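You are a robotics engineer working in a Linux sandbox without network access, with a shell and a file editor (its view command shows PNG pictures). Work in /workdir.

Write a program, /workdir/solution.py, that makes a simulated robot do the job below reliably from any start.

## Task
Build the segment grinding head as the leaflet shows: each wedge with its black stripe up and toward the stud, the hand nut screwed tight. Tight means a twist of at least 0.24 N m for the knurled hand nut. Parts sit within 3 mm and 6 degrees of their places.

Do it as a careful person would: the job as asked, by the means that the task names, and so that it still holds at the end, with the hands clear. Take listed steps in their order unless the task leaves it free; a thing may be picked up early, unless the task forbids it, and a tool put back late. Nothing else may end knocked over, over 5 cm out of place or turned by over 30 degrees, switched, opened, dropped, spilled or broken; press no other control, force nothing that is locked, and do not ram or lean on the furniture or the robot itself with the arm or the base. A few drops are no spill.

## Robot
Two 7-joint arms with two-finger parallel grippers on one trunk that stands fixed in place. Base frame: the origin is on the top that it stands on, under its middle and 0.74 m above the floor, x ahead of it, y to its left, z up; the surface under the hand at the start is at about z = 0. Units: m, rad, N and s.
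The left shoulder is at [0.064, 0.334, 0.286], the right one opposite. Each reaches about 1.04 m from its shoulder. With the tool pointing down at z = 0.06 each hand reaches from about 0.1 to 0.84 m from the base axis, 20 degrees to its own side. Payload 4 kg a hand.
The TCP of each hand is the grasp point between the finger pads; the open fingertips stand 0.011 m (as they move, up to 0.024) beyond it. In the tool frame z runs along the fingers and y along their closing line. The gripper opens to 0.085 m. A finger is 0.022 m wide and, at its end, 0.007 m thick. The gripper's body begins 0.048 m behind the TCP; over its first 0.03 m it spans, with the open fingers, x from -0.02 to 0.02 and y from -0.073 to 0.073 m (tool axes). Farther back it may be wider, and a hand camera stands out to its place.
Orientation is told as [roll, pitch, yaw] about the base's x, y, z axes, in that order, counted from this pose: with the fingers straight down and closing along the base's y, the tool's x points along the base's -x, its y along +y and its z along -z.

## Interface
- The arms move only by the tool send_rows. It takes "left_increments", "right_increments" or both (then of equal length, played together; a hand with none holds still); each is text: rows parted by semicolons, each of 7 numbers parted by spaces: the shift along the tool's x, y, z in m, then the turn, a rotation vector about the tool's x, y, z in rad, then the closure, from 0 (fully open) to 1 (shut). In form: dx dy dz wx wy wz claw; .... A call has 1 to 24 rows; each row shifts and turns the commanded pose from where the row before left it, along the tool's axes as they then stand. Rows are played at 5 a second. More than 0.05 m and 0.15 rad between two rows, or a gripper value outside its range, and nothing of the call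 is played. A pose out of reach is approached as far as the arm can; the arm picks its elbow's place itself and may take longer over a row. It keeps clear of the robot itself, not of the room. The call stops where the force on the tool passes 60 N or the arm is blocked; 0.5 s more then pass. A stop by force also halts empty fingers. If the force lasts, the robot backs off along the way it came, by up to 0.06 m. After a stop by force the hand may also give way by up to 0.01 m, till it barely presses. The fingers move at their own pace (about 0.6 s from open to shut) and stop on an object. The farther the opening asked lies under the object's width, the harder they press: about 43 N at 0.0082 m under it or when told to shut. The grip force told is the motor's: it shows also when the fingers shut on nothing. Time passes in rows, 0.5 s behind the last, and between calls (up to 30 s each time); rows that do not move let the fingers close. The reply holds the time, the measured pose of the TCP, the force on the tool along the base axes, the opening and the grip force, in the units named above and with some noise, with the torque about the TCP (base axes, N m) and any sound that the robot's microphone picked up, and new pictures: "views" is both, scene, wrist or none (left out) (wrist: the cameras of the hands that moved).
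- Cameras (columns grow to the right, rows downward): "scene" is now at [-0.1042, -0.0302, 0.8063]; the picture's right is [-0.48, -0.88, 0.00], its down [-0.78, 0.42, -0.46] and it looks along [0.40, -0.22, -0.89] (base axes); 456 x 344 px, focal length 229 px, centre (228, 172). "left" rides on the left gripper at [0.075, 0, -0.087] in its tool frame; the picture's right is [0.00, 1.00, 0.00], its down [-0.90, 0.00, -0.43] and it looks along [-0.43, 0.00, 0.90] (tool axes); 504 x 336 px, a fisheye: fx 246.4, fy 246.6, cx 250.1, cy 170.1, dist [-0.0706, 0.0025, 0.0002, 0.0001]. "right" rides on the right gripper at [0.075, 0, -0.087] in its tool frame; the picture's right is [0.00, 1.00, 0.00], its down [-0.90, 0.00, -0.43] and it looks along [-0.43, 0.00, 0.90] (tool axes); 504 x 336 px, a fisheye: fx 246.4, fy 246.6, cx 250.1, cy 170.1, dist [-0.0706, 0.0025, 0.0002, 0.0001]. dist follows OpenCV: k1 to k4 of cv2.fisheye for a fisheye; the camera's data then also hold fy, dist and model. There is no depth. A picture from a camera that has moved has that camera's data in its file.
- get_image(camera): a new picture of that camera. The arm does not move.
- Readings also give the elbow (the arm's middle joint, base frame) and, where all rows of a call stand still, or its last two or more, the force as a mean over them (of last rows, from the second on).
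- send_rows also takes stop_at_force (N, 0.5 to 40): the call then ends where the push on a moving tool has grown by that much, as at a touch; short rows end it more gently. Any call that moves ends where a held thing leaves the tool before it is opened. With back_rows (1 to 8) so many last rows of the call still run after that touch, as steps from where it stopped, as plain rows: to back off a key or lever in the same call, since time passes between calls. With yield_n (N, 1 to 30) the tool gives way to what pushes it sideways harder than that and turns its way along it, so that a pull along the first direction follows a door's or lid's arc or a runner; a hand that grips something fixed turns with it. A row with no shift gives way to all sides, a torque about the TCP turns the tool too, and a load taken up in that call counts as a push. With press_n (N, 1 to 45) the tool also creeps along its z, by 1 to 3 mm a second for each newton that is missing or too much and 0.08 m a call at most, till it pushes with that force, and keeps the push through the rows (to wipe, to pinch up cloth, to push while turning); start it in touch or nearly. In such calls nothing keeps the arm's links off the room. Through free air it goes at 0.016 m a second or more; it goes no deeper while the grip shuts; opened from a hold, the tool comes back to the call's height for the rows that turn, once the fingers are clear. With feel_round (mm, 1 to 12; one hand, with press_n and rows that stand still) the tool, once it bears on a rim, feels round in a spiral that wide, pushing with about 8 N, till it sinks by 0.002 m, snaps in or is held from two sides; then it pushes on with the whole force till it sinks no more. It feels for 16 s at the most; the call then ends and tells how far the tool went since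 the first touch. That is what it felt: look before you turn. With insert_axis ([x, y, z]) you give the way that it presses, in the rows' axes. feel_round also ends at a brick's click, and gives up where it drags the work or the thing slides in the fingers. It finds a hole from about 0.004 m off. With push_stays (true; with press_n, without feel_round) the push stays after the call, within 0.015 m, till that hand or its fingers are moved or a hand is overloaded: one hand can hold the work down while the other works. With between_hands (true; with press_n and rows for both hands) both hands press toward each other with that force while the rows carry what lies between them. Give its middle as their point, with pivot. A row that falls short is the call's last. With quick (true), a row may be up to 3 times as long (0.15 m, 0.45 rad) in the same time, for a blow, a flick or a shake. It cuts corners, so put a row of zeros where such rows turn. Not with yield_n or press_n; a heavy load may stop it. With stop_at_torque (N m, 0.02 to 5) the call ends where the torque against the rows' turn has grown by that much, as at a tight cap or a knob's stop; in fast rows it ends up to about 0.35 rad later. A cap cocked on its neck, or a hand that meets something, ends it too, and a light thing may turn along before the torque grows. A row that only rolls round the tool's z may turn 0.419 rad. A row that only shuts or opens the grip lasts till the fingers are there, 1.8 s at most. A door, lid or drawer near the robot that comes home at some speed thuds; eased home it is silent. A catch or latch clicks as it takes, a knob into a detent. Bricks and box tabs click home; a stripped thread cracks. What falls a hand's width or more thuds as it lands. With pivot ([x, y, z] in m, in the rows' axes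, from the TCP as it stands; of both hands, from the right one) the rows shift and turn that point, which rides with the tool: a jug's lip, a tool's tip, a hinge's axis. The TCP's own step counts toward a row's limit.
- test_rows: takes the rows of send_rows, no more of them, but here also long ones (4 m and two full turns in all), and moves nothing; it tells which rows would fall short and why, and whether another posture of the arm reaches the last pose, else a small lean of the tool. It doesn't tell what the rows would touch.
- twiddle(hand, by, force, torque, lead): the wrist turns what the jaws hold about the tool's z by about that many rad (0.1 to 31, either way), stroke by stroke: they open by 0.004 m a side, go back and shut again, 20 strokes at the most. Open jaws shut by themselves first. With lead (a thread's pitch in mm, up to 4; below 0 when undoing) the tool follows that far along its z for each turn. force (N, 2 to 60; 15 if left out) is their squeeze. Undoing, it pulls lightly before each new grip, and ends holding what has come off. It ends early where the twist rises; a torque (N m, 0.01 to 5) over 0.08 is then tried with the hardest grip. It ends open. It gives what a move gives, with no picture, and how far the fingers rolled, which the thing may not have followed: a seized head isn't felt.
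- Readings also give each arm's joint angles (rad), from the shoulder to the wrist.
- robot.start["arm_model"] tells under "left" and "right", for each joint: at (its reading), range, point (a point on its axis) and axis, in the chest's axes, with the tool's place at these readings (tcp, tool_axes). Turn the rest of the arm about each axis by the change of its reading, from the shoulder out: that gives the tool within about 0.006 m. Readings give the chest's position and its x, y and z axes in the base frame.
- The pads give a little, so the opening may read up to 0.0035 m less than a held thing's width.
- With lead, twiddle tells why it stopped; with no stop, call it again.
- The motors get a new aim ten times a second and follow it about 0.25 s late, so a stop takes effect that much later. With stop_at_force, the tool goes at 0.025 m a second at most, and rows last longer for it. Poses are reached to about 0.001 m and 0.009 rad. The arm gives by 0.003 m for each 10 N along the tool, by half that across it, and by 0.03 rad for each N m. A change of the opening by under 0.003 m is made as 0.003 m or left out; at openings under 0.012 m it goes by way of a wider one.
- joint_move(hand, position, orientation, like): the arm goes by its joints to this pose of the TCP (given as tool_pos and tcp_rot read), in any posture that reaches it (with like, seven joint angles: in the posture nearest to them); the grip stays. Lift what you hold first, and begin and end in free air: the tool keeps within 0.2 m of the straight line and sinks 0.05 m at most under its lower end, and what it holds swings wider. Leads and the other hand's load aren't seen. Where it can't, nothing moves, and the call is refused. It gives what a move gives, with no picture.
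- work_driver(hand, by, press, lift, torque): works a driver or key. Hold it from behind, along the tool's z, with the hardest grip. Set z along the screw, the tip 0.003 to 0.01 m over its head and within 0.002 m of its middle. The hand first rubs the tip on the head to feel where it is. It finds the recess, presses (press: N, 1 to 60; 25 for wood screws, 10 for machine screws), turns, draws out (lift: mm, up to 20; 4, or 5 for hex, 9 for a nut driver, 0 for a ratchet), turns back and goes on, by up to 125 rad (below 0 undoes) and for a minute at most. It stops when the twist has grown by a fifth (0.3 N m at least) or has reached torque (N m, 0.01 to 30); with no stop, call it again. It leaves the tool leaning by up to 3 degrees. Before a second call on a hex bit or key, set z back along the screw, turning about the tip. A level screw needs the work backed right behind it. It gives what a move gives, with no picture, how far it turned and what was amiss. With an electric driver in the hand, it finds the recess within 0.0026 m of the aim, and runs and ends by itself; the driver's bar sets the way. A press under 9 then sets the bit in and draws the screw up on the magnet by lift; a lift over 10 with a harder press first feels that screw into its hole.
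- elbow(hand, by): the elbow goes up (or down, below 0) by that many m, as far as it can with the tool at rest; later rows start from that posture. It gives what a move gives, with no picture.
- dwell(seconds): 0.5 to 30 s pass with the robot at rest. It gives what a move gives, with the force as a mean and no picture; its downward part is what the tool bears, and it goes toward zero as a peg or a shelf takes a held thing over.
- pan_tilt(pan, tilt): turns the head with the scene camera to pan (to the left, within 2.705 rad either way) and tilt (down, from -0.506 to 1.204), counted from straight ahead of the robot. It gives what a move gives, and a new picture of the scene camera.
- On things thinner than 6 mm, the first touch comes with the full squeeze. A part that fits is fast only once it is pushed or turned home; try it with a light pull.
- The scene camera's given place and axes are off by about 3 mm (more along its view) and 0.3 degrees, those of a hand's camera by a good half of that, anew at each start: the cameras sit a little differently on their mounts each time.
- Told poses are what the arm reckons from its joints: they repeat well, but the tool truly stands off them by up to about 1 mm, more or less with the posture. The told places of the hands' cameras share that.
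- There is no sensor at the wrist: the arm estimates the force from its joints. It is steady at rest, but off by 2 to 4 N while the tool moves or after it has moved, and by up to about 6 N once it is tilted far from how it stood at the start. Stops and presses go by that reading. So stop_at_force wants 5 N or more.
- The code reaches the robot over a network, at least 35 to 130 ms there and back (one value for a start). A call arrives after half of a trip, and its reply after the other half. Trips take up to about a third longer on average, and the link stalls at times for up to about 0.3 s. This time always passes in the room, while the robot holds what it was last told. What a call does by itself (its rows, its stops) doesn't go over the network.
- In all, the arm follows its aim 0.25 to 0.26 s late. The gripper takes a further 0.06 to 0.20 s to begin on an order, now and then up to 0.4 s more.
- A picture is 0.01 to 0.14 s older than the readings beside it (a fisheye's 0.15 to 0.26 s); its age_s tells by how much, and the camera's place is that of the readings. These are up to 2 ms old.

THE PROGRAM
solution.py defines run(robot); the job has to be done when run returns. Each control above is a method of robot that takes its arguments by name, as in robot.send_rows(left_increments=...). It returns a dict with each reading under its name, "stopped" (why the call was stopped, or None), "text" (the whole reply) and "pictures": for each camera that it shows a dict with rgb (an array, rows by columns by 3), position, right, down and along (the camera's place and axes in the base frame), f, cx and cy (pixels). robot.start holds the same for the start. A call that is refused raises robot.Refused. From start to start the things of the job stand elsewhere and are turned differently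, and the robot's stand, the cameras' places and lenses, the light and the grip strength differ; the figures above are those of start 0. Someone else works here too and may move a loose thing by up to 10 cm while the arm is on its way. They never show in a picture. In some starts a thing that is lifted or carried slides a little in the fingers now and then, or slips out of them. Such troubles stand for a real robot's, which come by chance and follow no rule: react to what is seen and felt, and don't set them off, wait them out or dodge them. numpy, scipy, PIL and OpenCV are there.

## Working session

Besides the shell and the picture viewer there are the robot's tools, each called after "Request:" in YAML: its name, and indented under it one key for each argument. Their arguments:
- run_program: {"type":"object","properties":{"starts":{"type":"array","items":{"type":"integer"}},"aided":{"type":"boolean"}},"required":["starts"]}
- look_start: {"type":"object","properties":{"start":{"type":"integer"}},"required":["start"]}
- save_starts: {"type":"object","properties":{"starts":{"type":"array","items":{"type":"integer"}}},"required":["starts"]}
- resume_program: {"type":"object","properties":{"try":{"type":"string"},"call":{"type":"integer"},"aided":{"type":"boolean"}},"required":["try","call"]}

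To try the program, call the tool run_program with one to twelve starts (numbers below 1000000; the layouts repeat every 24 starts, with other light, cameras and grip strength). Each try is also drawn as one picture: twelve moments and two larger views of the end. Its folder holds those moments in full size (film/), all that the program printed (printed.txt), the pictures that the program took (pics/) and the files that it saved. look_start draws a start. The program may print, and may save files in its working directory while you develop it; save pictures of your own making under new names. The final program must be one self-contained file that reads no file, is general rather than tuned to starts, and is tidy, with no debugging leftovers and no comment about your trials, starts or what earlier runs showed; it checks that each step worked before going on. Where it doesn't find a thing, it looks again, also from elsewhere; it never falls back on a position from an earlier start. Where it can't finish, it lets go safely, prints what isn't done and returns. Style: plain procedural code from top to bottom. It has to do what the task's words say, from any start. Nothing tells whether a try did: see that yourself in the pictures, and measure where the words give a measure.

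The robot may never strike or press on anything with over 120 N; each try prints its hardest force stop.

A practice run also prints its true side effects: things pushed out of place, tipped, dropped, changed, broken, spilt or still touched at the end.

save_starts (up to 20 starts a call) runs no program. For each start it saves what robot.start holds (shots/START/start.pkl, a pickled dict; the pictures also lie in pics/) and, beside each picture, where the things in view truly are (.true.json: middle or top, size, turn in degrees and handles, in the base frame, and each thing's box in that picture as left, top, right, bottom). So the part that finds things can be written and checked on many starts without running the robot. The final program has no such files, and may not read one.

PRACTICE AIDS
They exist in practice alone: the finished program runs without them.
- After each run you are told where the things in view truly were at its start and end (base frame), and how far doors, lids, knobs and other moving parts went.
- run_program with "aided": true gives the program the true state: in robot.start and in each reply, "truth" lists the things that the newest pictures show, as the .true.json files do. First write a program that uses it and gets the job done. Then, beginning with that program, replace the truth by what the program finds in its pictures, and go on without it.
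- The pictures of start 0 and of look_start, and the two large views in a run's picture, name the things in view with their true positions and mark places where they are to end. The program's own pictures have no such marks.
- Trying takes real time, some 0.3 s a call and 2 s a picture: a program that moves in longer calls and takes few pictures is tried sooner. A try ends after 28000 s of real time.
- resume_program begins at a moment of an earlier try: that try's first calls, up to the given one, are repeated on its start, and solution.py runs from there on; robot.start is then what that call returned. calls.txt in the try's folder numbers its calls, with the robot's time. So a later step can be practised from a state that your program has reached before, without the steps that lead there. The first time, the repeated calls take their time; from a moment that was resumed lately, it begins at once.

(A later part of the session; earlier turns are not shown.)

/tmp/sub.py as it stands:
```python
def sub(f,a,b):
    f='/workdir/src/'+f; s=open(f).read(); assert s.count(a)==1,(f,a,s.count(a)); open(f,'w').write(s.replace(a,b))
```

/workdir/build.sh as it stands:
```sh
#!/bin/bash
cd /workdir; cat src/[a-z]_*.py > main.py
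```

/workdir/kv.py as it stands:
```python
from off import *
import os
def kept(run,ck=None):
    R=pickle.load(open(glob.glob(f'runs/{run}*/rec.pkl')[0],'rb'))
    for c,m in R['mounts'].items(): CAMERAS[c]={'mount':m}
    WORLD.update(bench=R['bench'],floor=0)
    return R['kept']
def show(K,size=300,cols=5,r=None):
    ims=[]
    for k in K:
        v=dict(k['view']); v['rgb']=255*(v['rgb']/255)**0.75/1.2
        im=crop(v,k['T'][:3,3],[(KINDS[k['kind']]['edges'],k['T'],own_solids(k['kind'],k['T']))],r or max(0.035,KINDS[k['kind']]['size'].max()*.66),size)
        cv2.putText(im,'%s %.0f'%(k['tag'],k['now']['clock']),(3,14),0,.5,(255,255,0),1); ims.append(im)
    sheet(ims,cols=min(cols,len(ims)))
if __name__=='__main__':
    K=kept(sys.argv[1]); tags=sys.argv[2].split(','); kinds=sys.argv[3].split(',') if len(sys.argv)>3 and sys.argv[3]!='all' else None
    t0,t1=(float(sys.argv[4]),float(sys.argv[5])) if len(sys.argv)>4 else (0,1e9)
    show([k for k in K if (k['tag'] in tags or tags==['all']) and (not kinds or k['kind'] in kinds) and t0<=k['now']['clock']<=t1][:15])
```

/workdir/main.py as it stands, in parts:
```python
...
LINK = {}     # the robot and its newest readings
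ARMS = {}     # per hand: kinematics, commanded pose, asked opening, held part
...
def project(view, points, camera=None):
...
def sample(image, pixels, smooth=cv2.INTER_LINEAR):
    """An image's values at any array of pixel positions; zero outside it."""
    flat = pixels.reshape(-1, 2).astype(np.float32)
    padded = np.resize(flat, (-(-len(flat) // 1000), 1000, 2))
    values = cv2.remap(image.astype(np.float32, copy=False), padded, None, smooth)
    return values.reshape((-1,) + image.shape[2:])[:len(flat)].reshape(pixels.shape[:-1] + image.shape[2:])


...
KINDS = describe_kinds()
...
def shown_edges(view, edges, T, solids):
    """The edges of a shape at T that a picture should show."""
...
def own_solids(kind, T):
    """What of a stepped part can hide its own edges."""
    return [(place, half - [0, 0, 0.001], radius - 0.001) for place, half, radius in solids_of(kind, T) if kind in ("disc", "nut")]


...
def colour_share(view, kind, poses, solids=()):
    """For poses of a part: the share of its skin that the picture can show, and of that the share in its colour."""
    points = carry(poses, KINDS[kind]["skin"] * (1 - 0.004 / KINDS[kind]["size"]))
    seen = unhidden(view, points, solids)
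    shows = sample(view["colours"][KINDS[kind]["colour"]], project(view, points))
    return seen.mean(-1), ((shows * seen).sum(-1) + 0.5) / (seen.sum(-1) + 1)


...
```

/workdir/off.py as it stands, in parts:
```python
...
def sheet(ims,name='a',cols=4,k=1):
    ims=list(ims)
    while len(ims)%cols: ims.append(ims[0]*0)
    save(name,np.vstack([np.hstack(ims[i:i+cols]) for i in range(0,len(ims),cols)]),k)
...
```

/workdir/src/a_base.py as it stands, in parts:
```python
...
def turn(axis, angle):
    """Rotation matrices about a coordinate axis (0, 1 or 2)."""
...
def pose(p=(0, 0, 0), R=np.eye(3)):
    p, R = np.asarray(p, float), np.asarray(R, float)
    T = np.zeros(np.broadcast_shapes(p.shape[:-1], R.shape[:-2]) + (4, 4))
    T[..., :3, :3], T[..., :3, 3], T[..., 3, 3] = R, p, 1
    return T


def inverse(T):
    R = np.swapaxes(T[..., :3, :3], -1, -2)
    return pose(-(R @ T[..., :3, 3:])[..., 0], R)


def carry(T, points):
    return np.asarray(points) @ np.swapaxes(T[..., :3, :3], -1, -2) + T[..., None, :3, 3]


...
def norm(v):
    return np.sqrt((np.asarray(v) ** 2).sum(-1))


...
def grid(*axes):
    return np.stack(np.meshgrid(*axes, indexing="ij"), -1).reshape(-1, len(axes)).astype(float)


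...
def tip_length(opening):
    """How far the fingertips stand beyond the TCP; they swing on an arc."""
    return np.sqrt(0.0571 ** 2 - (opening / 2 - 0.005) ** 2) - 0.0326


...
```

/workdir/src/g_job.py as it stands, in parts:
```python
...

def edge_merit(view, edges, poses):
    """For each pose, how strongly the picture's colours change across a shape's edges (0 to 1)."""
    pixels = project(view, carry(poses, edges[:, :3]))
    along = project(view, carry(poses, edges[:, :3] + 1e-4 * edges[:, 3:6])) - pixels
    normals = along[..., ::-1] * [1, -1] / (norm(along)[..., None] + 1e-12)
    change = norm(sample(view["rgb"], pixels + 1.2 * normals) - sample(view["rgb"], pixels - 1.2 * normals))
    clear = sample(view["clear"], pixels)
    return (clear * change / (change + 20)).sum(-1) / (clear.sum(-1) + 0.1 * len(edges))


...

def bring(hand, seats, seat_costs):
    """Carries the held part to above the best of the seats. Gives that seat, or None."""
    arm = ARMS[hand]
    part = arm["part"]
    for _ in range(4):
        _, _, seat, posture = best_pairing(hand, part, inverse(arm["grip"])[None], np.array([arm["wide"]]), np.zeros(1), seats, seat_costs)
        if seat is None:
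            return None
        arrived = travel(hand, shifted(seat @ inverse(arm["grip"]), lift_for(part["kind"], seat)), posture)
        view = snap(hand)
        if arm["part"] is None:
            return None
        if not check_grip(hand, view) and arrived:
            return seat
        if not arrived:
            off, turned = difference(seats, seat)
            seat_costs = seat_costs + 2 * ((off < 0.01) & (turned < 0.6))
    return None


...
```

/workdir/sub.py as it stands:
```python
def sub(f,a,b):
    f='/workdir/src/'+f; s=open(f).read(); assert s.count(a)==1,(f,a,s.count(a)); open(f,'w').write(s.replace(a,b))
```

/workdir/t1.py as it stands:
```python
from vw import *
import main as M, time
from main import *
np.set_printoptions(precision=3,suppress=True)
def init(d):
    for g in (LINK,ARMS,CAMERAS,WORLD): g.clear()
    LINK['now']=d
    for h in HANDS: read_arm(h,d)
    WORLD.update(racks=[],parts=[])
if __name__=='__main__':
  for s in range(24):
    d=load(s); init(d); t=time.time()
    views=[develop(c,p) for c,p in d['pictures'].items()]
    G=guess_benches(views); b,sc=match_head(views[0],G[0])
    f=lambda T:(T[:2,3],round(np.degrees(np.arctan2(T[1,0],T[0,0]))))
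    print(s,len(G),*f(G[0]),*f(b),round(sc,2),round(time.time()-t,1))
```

View /workdir/start0/pics/000_scene.png

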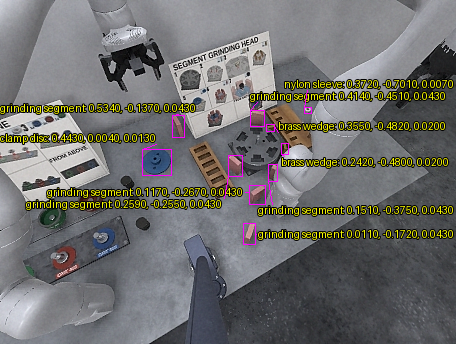

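```bash
cd /workdir; cat off.py; ./build.sh; python t8.py 014_start4 segment,wedge | cut -c1-150
```

```text
"offline replay of recorded pictures"
import glob
from t1 import *
def rec(run):
    f=glob.glob(f'/workdir/runs/{run}/rec.pkl')+glob.glob(f'/workdir/runs/{run}*/rec.pkl')
    R=pickle.load(open(f[0],'rb')); init(R['start']); V=[]
    for cam,raw,now in R['views']:
        LINK['now']=now; v=develop(cam,raw); v['raw']=raw['rgb']; v['now']=now; V.append(v)
    for c,m in R['mounts'].items(): CAMERAS[c]['mount']=m
    WORLD.update(bench=R['bench'],hands=R['hands'],floor=0,views=V[3:])
    return R,V
def truth(R,upto=None):
    T={}
    for t in R['truth'][:upto]:
        for th in (t or []): T[(th['name'],tuple(th['centre']))]=th
    return list(T.values())
def sheet(ims,name='a',cols=4,k=1):
    ims=list(ims)
    while len(ims)%cols: ims.append(ims[0]*0)
    save(name,np.vstack([np.hstack(ims[i:i+cols]) for i in range(0,len(ims),cols)]),k)
def yaw(T): return np.degrees(np.arctan2(T[1,0],T[0,0]))
def mm(T): return np.r_[T[:3,3]*1000,np.degrees(Rotation.from_matrix(T[:3,:3]).as_rotvec())].round(2)
def recal(R,V):
    "calibrate again with the present constants"
    for h in R['hands']:
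        vs=[v for v in V[3:] if v['camera']==h and norm(project(v,R['bench'][:3,3]+.055*UP)-[250,115])<15][:4]
        bench=WORLD['bench']; spread=np.array([0.02,0.02,1e-5,1e-5,1e-5,0.1,6e-4,6e-4,8e-4,5e-4,5e-4,5e-4])
        x,met=refine(vs,[shown_edges(v,HEAD_EDGES,bench,[]) for v in vs],lambda x,v:(nudged(bench,x),nudged(v['told'],x[6:])),12,lambda x:x/spread,[5,4,3,3,2,2,1.5])
        WORLD['bench'],CAMERAS[h]['mount']=nudged(bench,x),nudged(np.eye(4),x[6:])
def draw(v,solids=(),k=1):
    im=cv2.resize(v['raw'],None,fx=k,fy=k,interpolation=cv2.INTER_CUBIC)
    for T,half,r in solids:
        E=shape([drum(r,-half[2],half[2]) if r else block(2*half)],spacing=0.006) if half.max()<0.45 else None
        if E is None: continue
        for p in project(v,carry(T,E[:,:3])): cv2.circle(im,tuple(((p+.5)*k-.5).round().astype(int).tolist()),0,(0,255,0),-1)
    return im
def crop(v,c,fits=(),r=0.04,size=220,solids=()):
    p=project(v,np.array(c,float)); k=size/(2*r/norm(camera_pose(v)[:3,3]-c)*246)
    A=np.array([[k,0,size/2-k*p[0]],[0,k,size/2-k*p[1]]]); im=cv2.warpAffine(np.clip(v['rgb']*1.3,0,255).astype(np.uint8),A,(size,size),flags=cv2.INTER_CUBIC)
    for E,T,own in fits:
        sh=shown_edges(v,E,T,list(own)+list(solids))
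        if len(sh):
            for q in project(v,carry(T,sh[:,:3])): cv2.circle(im,tuple((A@[*q,1]).round().clip(-999,999).astype(int).tolist()),1,(0,255,0),-1)
    return im
def pf(kind,T): return (KINDS[kind]["edges"],T,solids_of(kind,T) if kind=="disc" else [])
def nearest(V,c,n): 
    vs=sorted([v for v in V if unhidden(v,np.array(c,float)[None],[])[0]],key=lambda v:norm(v['told'][:3,3]-c))[:n]
    return (vs*n)[:n]
def world(run):
    R,V=rec(run); recal(R,V); f=f'/workdir/view/stock_{run}.pkl'
    import os
    if os.path.exists(f): WORLD['parts']=pickle.load(open(f,'rb'))
    else: take_stock(V[3:]); pickle.dump(WORLD['parts'],open(f,'wb'))
    for h in HANDS: ARMS[h]['aim']=tool(h)
    return R,V
def parked(h):
    "pretend that the hand is parked"
    side=np.sign(ARMS[h]['shoulder'][1]); T=from_polar(h,np.array([side*(1.7 if abs(yaw(WORLD['bench']))<20 or h=='left' else 2.8),.33,.36,0,0,0])); q=backward(h,T,0.)
    LINK['now']=dict(LINK['now']); LINK['now'][h+'_joint angles']=q.tolist()
 231 wedge   w30      0.44 0.47 | nominal   1.8   0.5  -0.1  0.2 | moved   3.9   1.5   3.8  0.5 | tt  0
 233 wedge   w30      0.58 0.61 | nominal   1.9  -0.5  -0.3  0.0 | moved   2.1  -0.6   0.3  0.3 | tt  0
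 255 wedge   w30 SLID 0.27 0.68 | nominal   1.2  -0.3  -3.4 -0.5 | moved   1.6   0.3   0.3  0.6 | tt  0
 257 wedge   w30 SLID 0.38 0.63 | nominal   0.8   0.3  -3.3 -0.6 | moved   1.2   0.9  -0.4  0.8 | tt  0
 269 wedge   w30 SLID 0.47 0.74 | nominal   0.7  -0.2  -2.9  0.3 | moved   0.8   0.4  -0.1  1.3 | tt  0
 296 wedge   w30      0.58 0.70 | nominal  -0.1   0.4  -0.2  0.0 | moved   0.3  -0.1  -0.7  1.6 | tt 15
 298 wedge   w30      0.59 0.67 | nominal   0.5   0.0  -0.2  0.1 | moved   0.9  -0.3  -0.1  1.6 | tt 15
 346 wedge   w30 SLID 0.22 0.36 | nominal   0.1  -0.1  -1.6  0.1 | moved  -0.2  -0.4   0.5  1.1 | tt 45
 348 wedge   w30 SLID 0.31 0.54 | nominal   0.1   0.0  -1.1  0.2 | moved   1.0   0.3   0.1  2.6 | tt 45
 374 wedge   w30 SLID 0.45 0.61 | nominal  -0.0   1.4   0.8  0.1 | moved  -0.2   0.5   0.7  2.5 | tt 45
 376 wedge   w30 SLID 0.44 0.59 | nominal   0.1   0.3   0.2  0.1 | moved  -0.2  -0.5   0.3  2.6 | tt 45
 398 wedge   w40 SLID 0.43 0.64 | nominal   1.4  -0.0   0.1 -0.2 | moved   1.4  -1.3   2.3 -0.2 | tt  0
 401 wedge   w40 SLID 0.44 0.64 | nominal   0.6  -1.0  -0.0 -0.1 | moved   0.6  -2.2   2.2 -0.1 | tt  0
 425 wedge   w14      0.45 0.50 | nominal   0.3  -0.2  -0.1 -2.9 | moved  -0.2  -0.5   1.3 -0.8 | tt 30
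 427 wedge   w14      0.48 0.50 | nominal  -0.1   0.3  -0.5 -2.8 | moved   0.2   1.1   0.2 -0.6 | tt 30
 433 wedge   w14      0.45 0.50 | nominal  -0.2   0.0   0.1 -2.6 | moved   0.0   0.6   0.6 -1.5 | tt 31
 457 wedge   w14 SLID 0.34 0.45 | nominal  -1.6  -2.9  -0.5 -12.9 | moved  -0.1  -0.1  -0.4 -4.3 | tt 30
 480 wedge   w14      0.34 0.40 | nominal  -1.2  -2.4   2.6 -12.9 | moved   1.0   1.0   0.5 -2.1 | tt 30
 506 wedge   w14      0.38 0.40 | nominal  -1.1  -1.4   3.1 -9.8 | moved  -1.0  -1.4   1.3 -9.8 | tt 30
 508 wedge   w14      0.37 0.42 | nominal  -1.1  -1.1   3.2 -9.7 | moved  -0.5  -0.0   1.0 -0.2 | tt 30
 520 wedge   w14 SLID 0.33 0.47 | nominal  -2.3  -3.1   3.4 -14.9 | moved   1.5   3.1   1.9  7.1 | tt 30
 532 wedge   w14      0.32 0.37 | nominal  -2.9  -3.4   3.4 -18.7 | moved  -2.2  -2.4   0.9 -15.6 | tt 30
 543 wedge   w14      0.30 0.37 | nominal  -2.6  -4.8   3.9 -22.8 | moved  -2.3  -4.3   2.3 -21.6 | tt 30
 556 wedge   w14      0.33 0.36 | nominal  -4.1  -5.8   4.6 -26.8 | moved  -3.1  -4.2   5.2 -21.8 | tt 30
 558 wedge   w14      0.23 0.29 | nominal  -3.3  -6.2   4.2 -26.8 | moved  -4.8  -8.0   7.6 -20.2 | tt 30
 570 wedge   w14      0.37 0.43 | nominal  -4.2  -6.4   4.1 -26.8 | moved  -3.8  -5.7   5.7 -24.7 | tt 30
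 581 wedge   w14      0.33 0.40 | nominal  -3.4  -6.1   4.2 -27.0 | moved  -2.5  -4.4   4.6 -21.7 | tt 30
 593 wedge   w14      0.33 0.41 | nominal  -3.6  -6.1   4.1 -26.8 | moved  -2.7  -4.4   4.5 -21.5 | tt 30
 607 wedge   w14      0.27 0.32 | nominal  -6.5   0.5   4.7 -26.6 | moved  -5.3   0.6   2.7 -23.3 | tt 30
 610 wedge   w14      0.29 0.34 | nominal  -6.3   0.3   4.7 -26.6 | moved  -5.0   0.2   2.7 -23.2 | tt 30
 646 wedge   w30      0.58 0.65 | nominal  -0.1   0.5  -0.3  0.1 | moved   1.1  -0.4   1.0  1.3 | tt  0
 648 wedge   w30 SLID 0.58 0.69 | nominal   0.6  -0.0  -0.3  0.1 | moved   1.7  -0.8   1.0  0.4 | tt  0
 733 segment w18      0.26 0.30 | nominal   1.2  -0.0  -0.2 -0.8 | moved   1.3   0.0  -0.8 -0.6 | tt  0
 735 segment w18      0.38 0.42 | nominal   1.4  -0.0   0.1 -0.9 | moved   1.3  -1.0   2.5  1.2 | tt  0
 756 segment w50      0.25 0.32 | nominal   0.3   0.1   0.4  0.3 | moved   0.6   0.2   0.1  0.5 | tt 14
 758 segment w50      0.35 0.40 | nominal   0.4   0.0  -0.0  0.3 | moved   0.1  -0.5  -1.3  1.4 | tt 14
 777 segment w18      0.39 0.40 | nominal   0.6  -0.0   0.2  0.1 | moved   0.6  -0.2   0.2  0.0 | tt 15
 778 segment w18      0.38 0.45 | nominal   0.0  -0.5   0.3  0.1 | moved   0.2  -0.6  -0.7  0.2 | tt 15
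 801 segment w18 SLID 0.23 0.34 | nominal   0.8  -0.1  -4.8 -2.8 | moved  -2.8   6.3  -4.4 10.4 | tt 30
 803 segment w18      0.27 0.32 | nominal   0.7  -0.1  -5.1 -2.7 | moved  -0.8   2.3  -2.0  2.2 | tt 30
 809 segment w18      0.30 0.33 | nominal   1.2   0.1  -5.5 -1.8 | moved  -0.4   3.5  -0.8  4.7 | tt 30
 832 segment w18      0.34 0.37 | nominal   2.0  -2.8  -5.2 -5.6 | moved   1.5  -2.0  -4.3 -4.5 | tt 30
 855 segment w18      0.35 0.35 | nominal   2.3  -4.4  -4.0 -8.8 | moved   2.5  -4.4  -4.1 -8.8 | tt 30
 882 segment w18      0.38 0.42 | nominal   3.4  -5.2  -3.5 -9.8 | moved   2.5  -3.5  -0.1 -6.3 | tt 30
 884 segment w18      0.38 0.43 | nominal   3.2  -5.3  -3.3 -9.9 | moved   2.8  -4.5   0.2 -8.3 | tt 30
 891 segment w18      0.37 0.34 | nominal   3.0  -5.5  -3.1 -9.9 | moved   2.2  -3.8  -3.0 -6.6 | tt 30
 914 segment w18      0.34 0.33 | nominal   3.5  -4.9  -2.8 -10.9 | moved   3.6  -4.9  -2.4 -10.9 | tt 30
 938 segment w18      0.35 0.38 | nominal   2.4  -3.8  -2.2 -8.5 | moved   3.9  -6.3  -3.6 -3.9 | tt 30
 965 segment w18      0.29 0.32 | nominal   3.5  -4.2  -1.5 -8.8 | moved   3.2  -3.3   0.9 -7.3 | tt 30
 966 segment w18      0.29 0.36 | nominal   3.6  -3.5  -1.3 -8.8 | moved   1.4   0.7   3.7 -0.3 | tt 30
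 973 segment w18      0.38 0.46 | nominal   3.6  -3.6  -1.6 -8.6 | moved   1.0   1.5   1.8  1.2 | tt 30
 996 segment w18      0.35 0.37 | nominal   3.2  -4.1  -1.5 -8.7 | moved   4.7  -6.4  -2.3 -3.5 | tt 30
1020 segment w18      0.39 0.43 | nominal   2.9  -5.8  -0.4 -8.9 | moved   2.9  -5.7  -1.2 -8.9 | tt 30
1049 segment w18 SLID 0.32 0.50 | nominal   5.8   1.3  -0.2 -10.0 | moved   2.9   1.6   0.4 -4.7 | tt 30
1052 segment w18      0.50 0.57 | nominal   6.0   1.3  -0.4 -10.0 | moved   3.1   1.5   0.2 -4.8 | tt 30
1085 segment w18      0.32 0.34 | nominal   0.5  -0.6   0.5 -0.8 | moved   0.4  -0.7   0.2 -0.8 | tt 15
1087 segment w18      0.35 0.36 | nominal   1.1  -0.8   0.4 -0.8 | moved   1.1  -0.9   0.0 -0.8 | tt 15
1110 segment w50 SLID 0.19 0.45 | nominal   0.9  -0.7  -4.0  0.4 | moved  -0.4  -0.1  -1.1  0.6 | tt  0
1112 segment w50 SLID 0.21 0.54 | nominal   0.7   0.3  -3.7  0.2 | moved  -0.4   0.9  -1.1  0.1 | tt  0
1122 segment w50 SLID 0.23 0.53 | nominal   0.5   0.1  -3.6  0.2 | moved  -0.6   0.5  -1.0  0.3 | tt  0
1132 segment w50 SLID 0.29 0.54 | nominal   0.8   0.3  -3.5  0.1 | moved   0.0   0.8  -1.5  0.7 | tt  0
1142 segment w50 SLID 0.28 0.51 | nominal   0.5  -0.3  -3.7  0.3 | moved  -0.2   0.2  -0.8  0.4 | tt  0
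1154 segment w50 SLID 0.36 0.45 | nominal   0.2   0.8  -3.6  0.2 | moved  -0.6   1.0  -2.0  1.4 | tt  0
1156 segment w50 SLID 0.33 0.52 | nominal   0.7   0.5  -3.6  0.2 | moved   0.6   0.4  -0.9  0.3 | tt  0
1166 segment w50 SLID 0.31 0.52 | nominal   0.5   0.3  -3.5  0.3 | moved  -0.2   0.8  -1.2  0.7 | tt  0
1176 segment w50 SLID 0.32 0.52 | nominal   0.5   0.2  -3.6  0.2 | moved  -0.2   0.5  -1.9  1.2 | tt  0
1186 segment w50 SLID 0.33 0.53 | nominal  -0.1   0.9  -3.9  0.1 | moved  -0.8   1.1  -2.1  1.1 | tt  0
1197 segment w50 SLID 0.38 0.47 | nominal   0.1   1.2  -3.7  0.3 | moved  -0.0   1.1  -1.4  0.2 | tt  0
1199 segment w50 SLID 0.35 0.57 | nominal   0.1   0.9  -3.7  0.3 | moved   0.1   0.9  -0.8  0.3 | tt  0
1209 segment w50 SLID 0.38 0.57 | nominal   0.3   1.0  -3.3  0.0 | moved   0.3   0.9  -0.8  0.2 | tt  0
1219 segment w50 SLID 0.37 0.59 | nominal   0.3   0.3  -3.4  0.4 | moved   0.2   0.3  -1.1  0.2 | tt  1
1230 segment w50 SLID 0.33 0.56 | nominal  -0.6   0.1  -3.8  0.2 | moved  -0.6   0.2  -1.1  0.1 | tt  1
1242 segment w50 SLID 0.30 0.55 | nominal  -0.2   0.8  -5.8  0.5 | moved  -0.3   0.6  -0.6  0.8 | tt  1
1245 segment w50 SLID 0.27 0.44 | nominal   0.4   0.3 -12.7  0.2 | moved   0.0   0.8  -2.1  1.2 | tt  1
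1271 segment w18      0.36 0.39 | nominal   0.9   0.7   0.4  0.1 | moved   1.2   0.5   0.8  0.3 | tt  0
1273 segment w18      0.43 0.45 | nominal   1.3   0.1  -0.5  0.1 | moved   1.1  -0.9  -1.2  0.5 | tt  0
1324 segment w18      0.28 0.34 | nominal   0.7   0.5   0.1  0.2 | moved   1.2   0.6   0.6  0.5 | tt 30
1326 segment w18 SLID 0.19 0.33 | nominal   1.3   1.5  -5.8 -1.8 | moved   2.2   0.8  -0.1 -0.0 | tt 30
1332 segment w18 SLID 0.18 0.29 | nominal   1.4   2.1  -5.3 -2.5 | moved   3.5  -1.1  -5.3  4.0 | tt 30
1342 segment w18      0.24 0.30 | nominal   1.3   0.9  -5.4 -0.5 | moved   3.8  -3.2  -6.3  8.2 | tt 29
1352 segment w18      0.27 0.29 | nominal   2.1   0.6  -5.7 -0.8 | moved   4.2  -3.0  -5.3  6.7 | tt 30
1364 segment w18      0.27 0.32 | nominal   1.9   0.7  -5.4 -0.9 | moved   3.2  -1.6  -4.9  3.9 | tt 30
1366 segment w18      0.28 0.30 | nominal   2.5   0.8  -5.5 -0.9 | moved   5.1  -3.6  -6.4  8.5 | tt 30
1375 segment w18      0.27 0.28 | nominal   1.8   0.1  -5.8 -0.6 | moved   4.3  -4.2  -6.2  6.2 | tt 30
1385 segment w18 SLID 0.27 0.37 | nominal   2.0   1.2  -5.5 -0.6 | moved   3.5  -1.8  -2.5  5.5 | tt 30
1395 segment w18 SLID 0.27 0.36 | nominal   2.0   0.7  -5.5 -0.9 | moved   3.9  -2.5  -2.3  5.8 | tt 30
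1406 segment w18 SLID 0.29 0.40 | nominal   2.3   0.4  -5.5 -0.7 | moved   2.7  -0.4  -1.5  0.9 | tt 30
1408 segment w18      0.28 0.30 | nominal   2.1   0.2  -5.6 -0.7 | moved   4.1  -3.4  -5.5  6.8 | tt 30
1418 segment w18      0.25 0.33 | nominal   1.5   0.1  -6.1 -0.5 | moved   3.1  -2.4  -6.4  4.5 | tt 30
1428 segment w18      0.28 0.33 | nominal   1.7   0.1  -5.8 -0.9 | moved   4.3  -4.6  -5.1 10.9 | tt 30
1438 segment w18      0.23 0.30 | nominal   2.2   0.4  -6.0 -0.8 | moved   4.8  -4.1  -6.9  8.5 | tt 30
1452 segment w18 SLID 0.26 0.35 | nominal   1.0  -0.9  -5.8  0.2 | moved   0.2  -1.1  -1.2  1.2 | tt 30
1454 segment w18      0.33 0.32 | nominal   1.4  -1.3  -5.7 -0.7 | moved  -0.1  -2.6  -5.1  2.6 | tt 30
1484 segment w18      0.27 0.32 | nominal   1.3   0.4   0.5 -0.6 | moved   2.0  -0.2  -3.3 -0.3 | tt  0
1486 segment w18      0.33 0.34 | nominal   0.8   0.3  -0.4 -0.6 | moved   0.9   0.4  -0.4 -0.6 | tt  0
```

View /workdir/view/a.png

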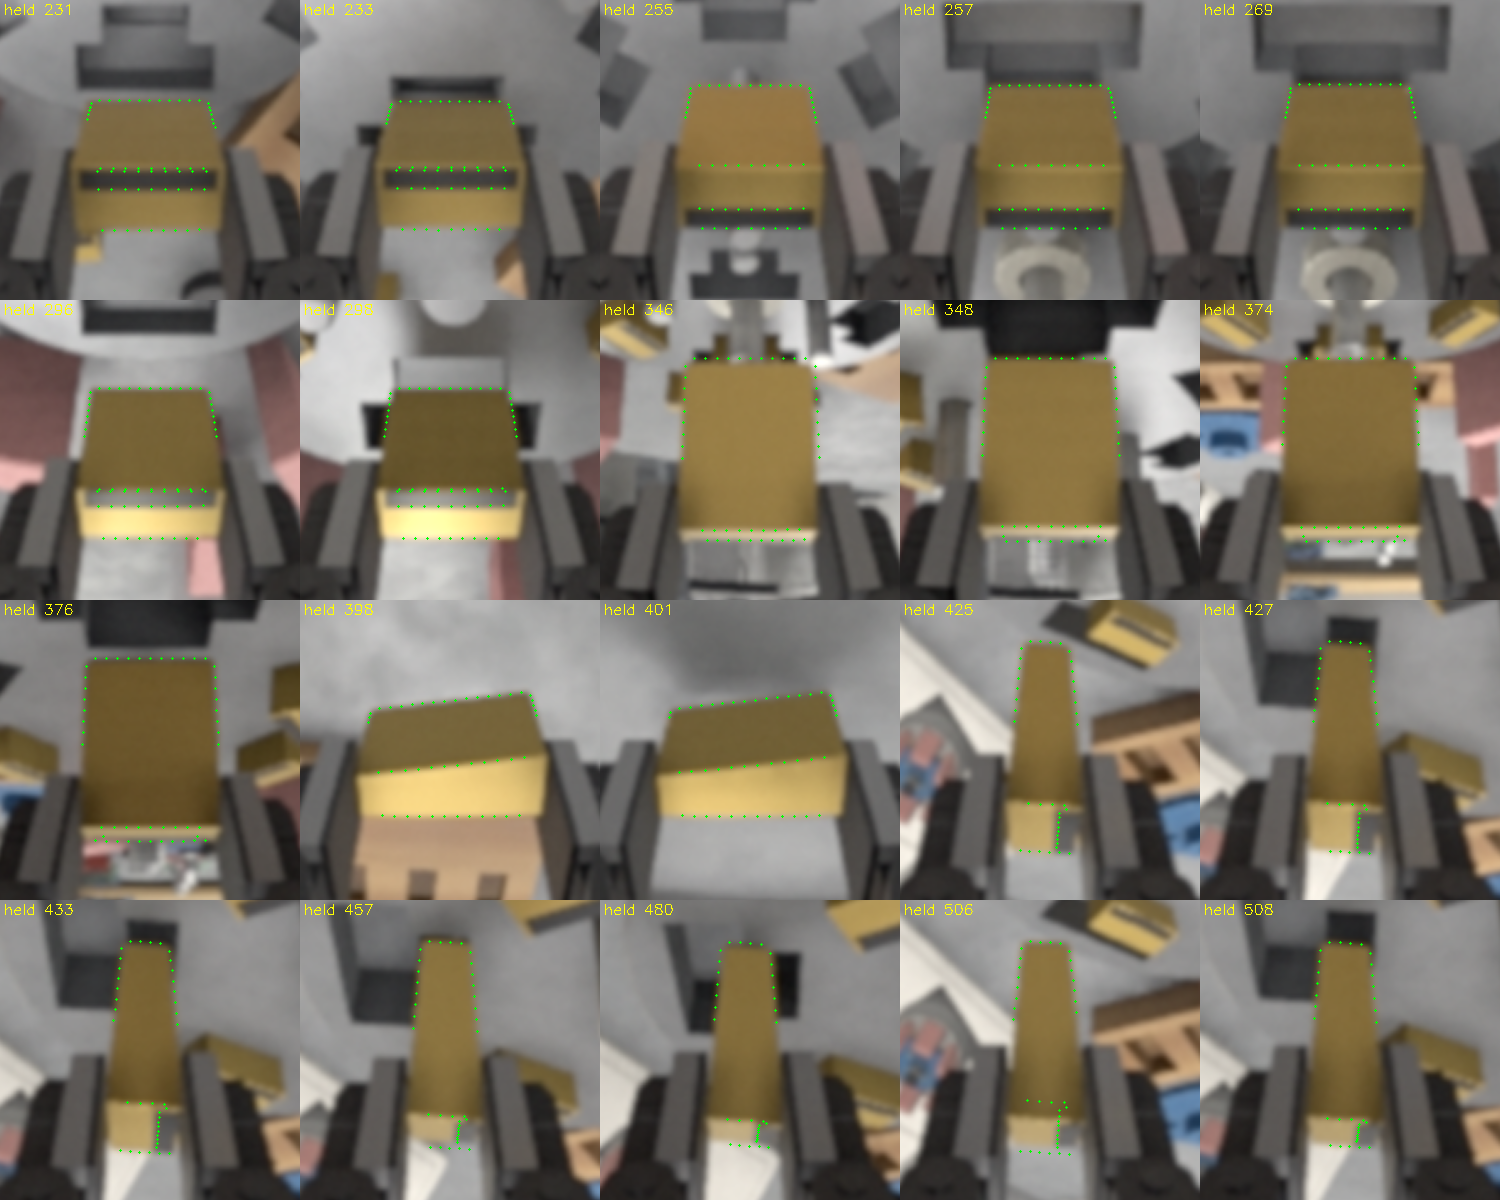

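```bash
cd /workdir; cat > t9.py <<'E'
from kv import *
K=kept('014_start4')
ims=[]
for k in K:
    if k['tag'] in('held','slid') and k['kind']=='segment' and int(round(k['now']['clock'])) in (733,735,777,801,803,1085,1271,1324,1326,1332,1452,1484):
        v=k['view']; im=np.clip(255*(v['rgb']/255)**0.75*1.1,0,255).astype(np.uint8)[90:336,170:330]
        im=cv2.resize(im,None,fx=1.6,fy=1.6,interpolation=cv2.INTER_CUBIC); cv2.putText(im,'%.0f'%k['now']['clock'],(3,14),0,.5,(255,255,0),1); ims.append(im)
sheet(ims,cols=6)
E
python t9.py
```

```text
(no output)
```

View /workdir/view/a.png

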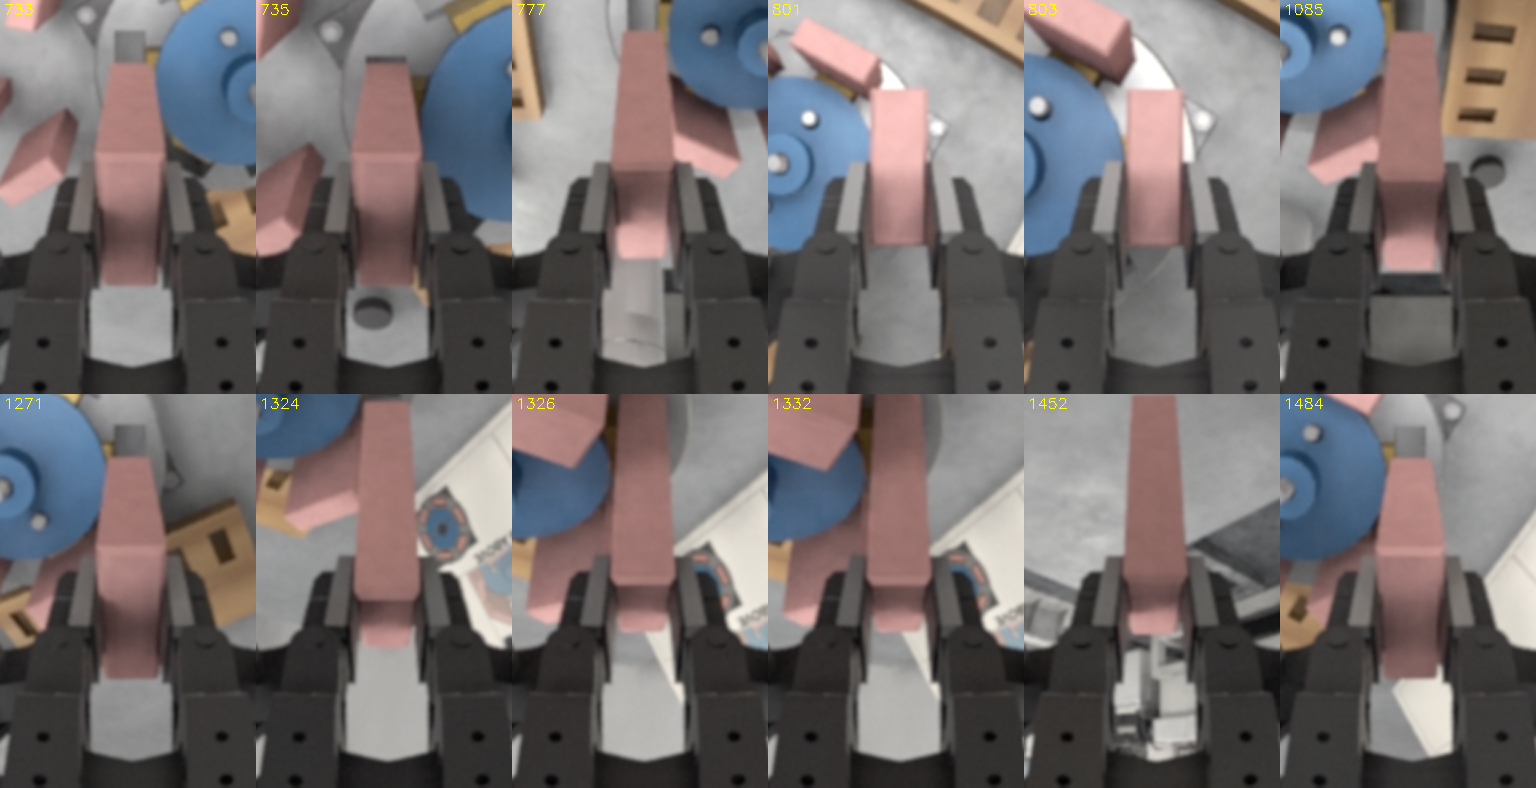

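```bash
cd /workdir; cat > e1.py <<'E'
from sub import sub
s=open('src/g_job.py').read()
a=s.index('def edge_merit'); b=s.index('def bring(')
new='''def edge_merit(view, kind, edges, poses):
    """For each pose, how well a part's edges lie on changes of colour, with its own colour beside them (0 to 1)."""
    pixels = project(view, carry(poses, edges[:, :3]))
    along = project(view, carry(poses, edges[:, :3] + 1e-4 * edges[:, 3:6])) - pixels
    normals = along[..., ::-1] * [1, -1] / (norm(along)[..., None] + 1e-12)
    before, left, right, after = (sample(view["rgb"], pixels + k * normals) for k in (-2.4, -0.8, 0.8, 2.4))
    change = norm(right - left)
    sharp = np.clip(change / (np.maximum(norm(left - before), norm(after - right)) + 3) - 0.5, 0, 1.5) / 1.5
    clear = sample(view["clear"], pixels)
    return (clear * sharp * change / (change + 12)).sum(-1) / (clear.sum(-1) + 0.1 * len(edges))


def check_grip(hand, view):
    """Finds anew how the held part sits in the fingers. Tells whether it has slid.

    A part slides mostly along its weight and turns about the pads. Edges along the closing line show that best.
    """
    arm, held = ARMS[hand], view["tool"]
    kind, T = arm["part"]["kind"], held @ arm["grip"]
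    if kind != "disc":
        view = {**view, "clear": np.ones_like(view["clear"])}
    pad = held @ pose([0, 0, tip_length(arm["wide"]) - 0.006], turn(1, np.arctan2(-held[2, 0], -held[2, 2])))
    hanging = inverse(pad) @ T
    edges = shown_edges(view, KINDS[kind]["edges"], T, own_solids(kind, T))
    edges = edges[np.abs(edges[:, 3:6] @ arm["grip"][1, :3]) > 0.6]
    edges = edges[::len(edges) // 40 + 1]

    def merit_of(slides):
        poses = pad @ pose(slides[:, :3], turn(1, slides[:, 3])) @ hanging
        coloured = colour_share(view, kind, poses)[1] if kind in ("wedge", "segment", "disc") else 1
        return edge_merit(view, kind, edges, poses) * coloured - 0.05 * norm(slides / ODD), poses

    ODD = np.array([0.0015, 1, 0.006, 0.15])
    fine = grid([-1, -0.5, 0, 0.5, 1], [0], [-1, -0.5, 0, 0.5, 1], [-1, -0.5, 0, 0.5, 1]) * [0.0005, 0, 0.0005, 0.008]
    slides = grid([-0.001, 0, 0.001], [0], np.arange(-0.005, 0.0121, 0.0007), np.arange(-0.4, 0.41, 0.012))
    merit = merit_of(slides)[0]
    merit, poses = merit_of(np.concatenate([fine] + [slide + fine for slide in slides[np.argsort(-merit)[:12]]]))
    still, moved = poses[merit[:len(fine)].argmax()], poses[merit.argmax()]
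    met, better = merit[:len(fine)].max(), merit.max()
    slid = better > met + 0.06
    arm["grip"] = inverse(held) @ (moved if slid else T)
    LINK["debug"] = (met, better, moved, still)
    return slid


'''
open('src/g_job.py','w').write(s[:a]+new+s[b:])
E
cp src/g_job.py /tmp/g_job_old.py; python e1.py; ./build.sh; time python t8.py 014_start4 segment | cut -c1-150
```

```text
 733 segment w18      0.23 0.23 | nominal   1.2  -0.0  -0.2 -0.8 | moved   1.3   0.2  -0.7 -0.5 | tt  0
 735 segment w18      0.18 0.19 | nominal   1.4  -0.0   0.1 -0.9 | moved   1.5   0.2  -0.2 -0.5 | tt  0
 756 segment w50      0.18 0.19 | nominal   0.3   0.1   0.4  0.3 | moved   0.6   0.2   0.1  0.5 | tt 14
 758 segment w50      0.22 0.25 | nominal   0.4   0.0  -0.0  0.3 | moved   1.0   0.3  -0.3  0.7 | tt 14
 777 segment w18      0.23 0.25 | nominal   0.6  -0.0   0.2  0.1 | moved   0.5  -0.0   0.1  0.1 | tt 15
 778 segment w18      0.24 0.24 | nominal   0.0  -0.5   0.3  0.1 | moved   0.7  -0.5  -0.2  0.1 | tt 15
 801 segment w18      0.12 0.17 | nominal   0.8  -0.1  -4.8 -2.8 | moved   0.1   1.1   0.2  1.4 | tt 30
 803 segment w18      0.13 0.18 | nominal   0.7  -0.1  -5.1 -2.7 | moved   0.1   0.9  -0.8  1.0 | tt 30
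 809 segment w18      0.17 0.20 | nominal   1.2   0.1  -5.5 -1.8 | moved   0.7   1.0  -0.3  1.7 | tt 30
 832 segment w18      0.18 0.19 | nominal   2.0  -2.8  -5.2 -5.6 | moved   1.5  -1.9  -5.8 -5.6 | tt 30
 855 segment w18      0.12 0.16 | nominal   2.3  -4.4  -4.0 -8.8 | moved  -1.4   1.6   0.2  4.3 | tt 30
 882 segment w18      0.12 0.16 | nominal   3.4  -5.2  -3.5 -9.8 | moved   3.0  -4.4   2.9 -6.4 | tt 30
 884 segment w18      0.18 0.19 | nominal   3.2  -5.3  -3.3 -9.9 | moved   2.6  -4.2   2.7 -5.6 | tt 30
 891 segment w18      0.19 0.20 | nominal   3.0  -5.5  -3.1 -9.9 | moved   1.3  -2.5   4.9 -3.8 | tt 30
 914 segment w18      0.15 0.18 | nominal   3.5  -4.9  -2.8 -10.9 | moved   3.6  -5.1   3.9 -9.7 | tt 30
 938 segment w18 SLID 0.13 0.20 | nominal   2.4  -3.8  -2.2 -8.5 | moved   2.3  -3.7   2.8 -6.6 | tt 30
 965 segment w18      0.15 0.19 | nominal   3.5  -4.2  -1.5 -8.8 | moved   0.4   1.3   0.8  2.4 | tt 30
 966 segment w18      0.14 0.19 | nominal   3.6  -3.5  -1.3 -8.8 | moved  -0.6   3.9  -0.8  6.3 | tt 30
 973 segment w18      0.14 0.18 | nominal   3.6  -3.6  -1.6 -8.6 | moved   0.9   1.2   1.6  0.9 | tt 30
 996 segment w18 SLID 0.13 0.20 | nominal   3.2  -4.1  -1.5 -8.7 | moved   1.2  -0.6   2.0 -1.8 | tt 30
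1020 segment w18 SLID 0.15 0.24 | nominal   2.9  -5.8  -0.4 -8.9 | moved   1.7  -3.6   5.4 -5.4 | tt 30
1049 segment w18      0.25 0.25 | nominal   5.8   1.3  -0.2 -10.0 | moved   5.2   1.3   1.1 -8.8 | tt 30
1052 segment w18      0.17 0.18 | nominal   6.0   1.3  -0.4 -10.0 | moved   5.2   1.3   0.2 -8.6 | tt 30
1085 segment w18      0.16 0.20 | nominal   0.5  -0.6   0.5 -0.8 | moved   0.4  -0.6  -1.2  0.3 | tt 15
1087 segment w18      0.23 0.25 | nominal   1.1  -0.8   0.4 -0.8 | moved   1.0  -0.8  -0.2 -0.7 | tt 15
1110 segment w50 SLID 0.04 0.12 | nominal   0.9  -0.7  -4.0  0.4 | moved   0.1  -0.3   0.1  1.9 | tt  0
1112 segment w50 SLID 0.06 0.18 | nominal   0.7   0.3  -3.7  0.2 | moved   0.0   0.7  -0.5  0.2 | tt  0
1122 segment w50      0.10 0.15 | nominal   0.5   0.1  -3.6  0.2 | moved   0.1   0.3   0.1  0.2 | tt  0
1132 segment w50      0.11 0.16 | nominal   0.8   0.3  -3.5  0.1 | moved   0.6   0.5  -0.8  0.6 | tt  0
1142 segment w50      0.08 0.13 | nominal   0.5  -0.3  -3.7  0.3 | moved   0.1  -0.1  -0.5  0.4 | tt  0
1154 segment w50      0.10 0.14 | nominal   0.2   0.8  -3.6  0.2 | moved   0.6   0.6  -0.7  1.4 | tt  0
1156 segment w50      0.12 0.16 | nominal   0.7   0.5  -3.6  0.2 | moved   0.8   0.4  -0.7  0.4 | tt  0
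1166 segment w50      0.11 0.16 | nominal   0.5   0.3  -3.5  0.3 | moved   0.5   0.4  -0.4  0.4 | tt  0
1176 segment w50      0.13 0.17 | nominal   0.5   0.2  -3.6  0.2 | moved  -0.6   0.8  -0.3  2.2 | tt  0
1186 segment w50      0.11 0.15 | nominal  -0.1   0.9  -3.9  0.1 | moved  -0.1   0.9  -1.0  0.6 | tt  0
1197 segment w50 SLID 0.11 0.17 | nominal   0.1   1.2  -3.7  0.3 | moved   0.2   1.2  -2.2  1.6 | tt  0
1199 segment w50 SLID 0.11 0.19 | nominal   0.1   0.9  -3.7  0.3 | moved  -1.5   1.8  -1.0  2.6 | tt  0
1209 segment w50      0.11 0.17 | nominal   0.3   1.0  -3.3  0.0 | moved  -1.1   1.8  -0.5  2.7 | tt  0
1219 segment w50      0.10 0.16 | nominal   0.3   0.3  -3.4  0.4 | moved  -1.5   1.4  -1.5  2.1 | tt  1
1230 segment w50 SLID 0.10 0.17 | nominal  -0.6   0.1  -3.8  0.2 | moved  -0.6   0.1  -1.3  0.0 | tt  1
1242 segment w50 SLID 0.07 0.19 | nominal  -0.2   0.8  -5.8  0.5 | moved   0.0   0.6  -0.3  0.7 | tt  1
1245 segment w50      0.01 0.06 | nominal   0.4   0.3 -12.7  0.2 | moved  -0.8   1.5 -15.7  4.7 | tt  1
1271 segment w18      0.24 0.24 | nominal   0.9   0.7   0.4  0.1 | moved   0.9   0.5   0.4  0.3 | tt  0
1273 segment w18      0.21 0.21 | nominal   1.3   0.1  -0.5  0.1 | moved   1.1  -0.3  -0.5  0.3 | tt  0
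1324 segment w18      0.19 0.20 | nominal   0.7   0.5   0.1  0.2 | moved   1.0  -0.1  -0.3  1.9 | tt 30
1326 segment w18 SLID 0.01 0.24 | nominal   1.3   1.5  -5.8 -1.8 | moved   1.4   1.4   0.6  0.2 | tt 30
1332 segment w18 SLID 0.01 0.18 | nominal   1.4   2.1  -5.3 -2.5 | moved   1.7   1.4   0.7 -0.6 | tt 30
1342 segment w18 SLID 0.00 0.22 | nominal   1.3   0.9  -5.4 -0.5 | moved   1.5   0.6   0.1 -0.0 | tt 29
1352 segment w18 SLID 0.01 0.27 | nominal   2.1   0.6  -5.7 -0.8 | moved   3.5  -1.8  -1.2  2.2 | tt 30
1364 segment w18 SLID 0.00 0.28 | nominal   1.9   0.7  -5.4 -0.9 | moved   2.2   0.3   0.1 -0.4 | tt 30
1366 segment w18 SLID 0.01 0.25 | nominal   2.5   0.8  -5.5 -0.9 | moved   2.6   0.6   0.0 -0.4 | tt 30
1375 segment w18 SLID 0.01 0.25 | nominal   1.8   0.1  -5.8 -0.6 | moved   1.9  -0.0  -0.3 -0.4 | tt 30
1385 segment w18 SLID 0.02 0.28 | nominal   2.0   1.2  -5.5 -0.6 | moved   2.1   1.0   0.0 -0.1 | tt 30
1395 segment w18 SLID 0.02 0.23 | nominal   2.0   0.7  -5.5 -0.9 | moved   2.3   0.1   0.0 -0.7 | tt 30
1406 segment w18 SLID 0.01 0.25 | nominal   2.3   0.4  -5.5 -0.7 | moved   2.5   0.1  -0.3 -0.5 | tt 30
1408 segment w18 SLID 0.01 0.24 | nominal   2.1   0.2  -5.6 -0.7 | moved   3.4  -2.2  -1.5  2.5 | tt 30
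1418 segment w18 SLID 0.01 0.26 | nominal   1.5   0.1  -6.1 -0.5 | moved   1.6  -0.1  -0.6 -0.3 | tt 30
1428 segment w18 SLID 0.02 0.27 | nominal   1.7   0.1  -5.8 -0.9 | moved   1.7   0.2  -0.6 -0.8 | tt 30
1438 segment w18 SLID 0.01 0.23 | nominal   2.2   0.4  -6.0 -0.8 | moved   2.4   0.0  -0.7 -0.7 | tt 30
1452 segment w18 SLID 0.05 0.17 | nominal   1.0  -0.9  -5.8  0.2 | moved   0.8  -1.1  -0.1  0.7 | tt 30
1454 segment w18      0.03 0.09 | nominal   1.4  -1.3  -5.7 -0.7 | moved  -0.4  -3.1  -6.4  4.1 | tt 30
1484 segment w18      0.24 0.24 | nominal   1.3   0.4   0.5 -0.6 | moved   1.1   0.8   0.4 -0.4 | tt  0
1486 segment w18      0.25 0.25 | nominal   0.8   0.3  -0.4 -0.6 | moved   0.8   0.3  -0.4 -0.6 | tt  0
real	0m9.562s
user	0m9.366s
sys	0m0.654s
```

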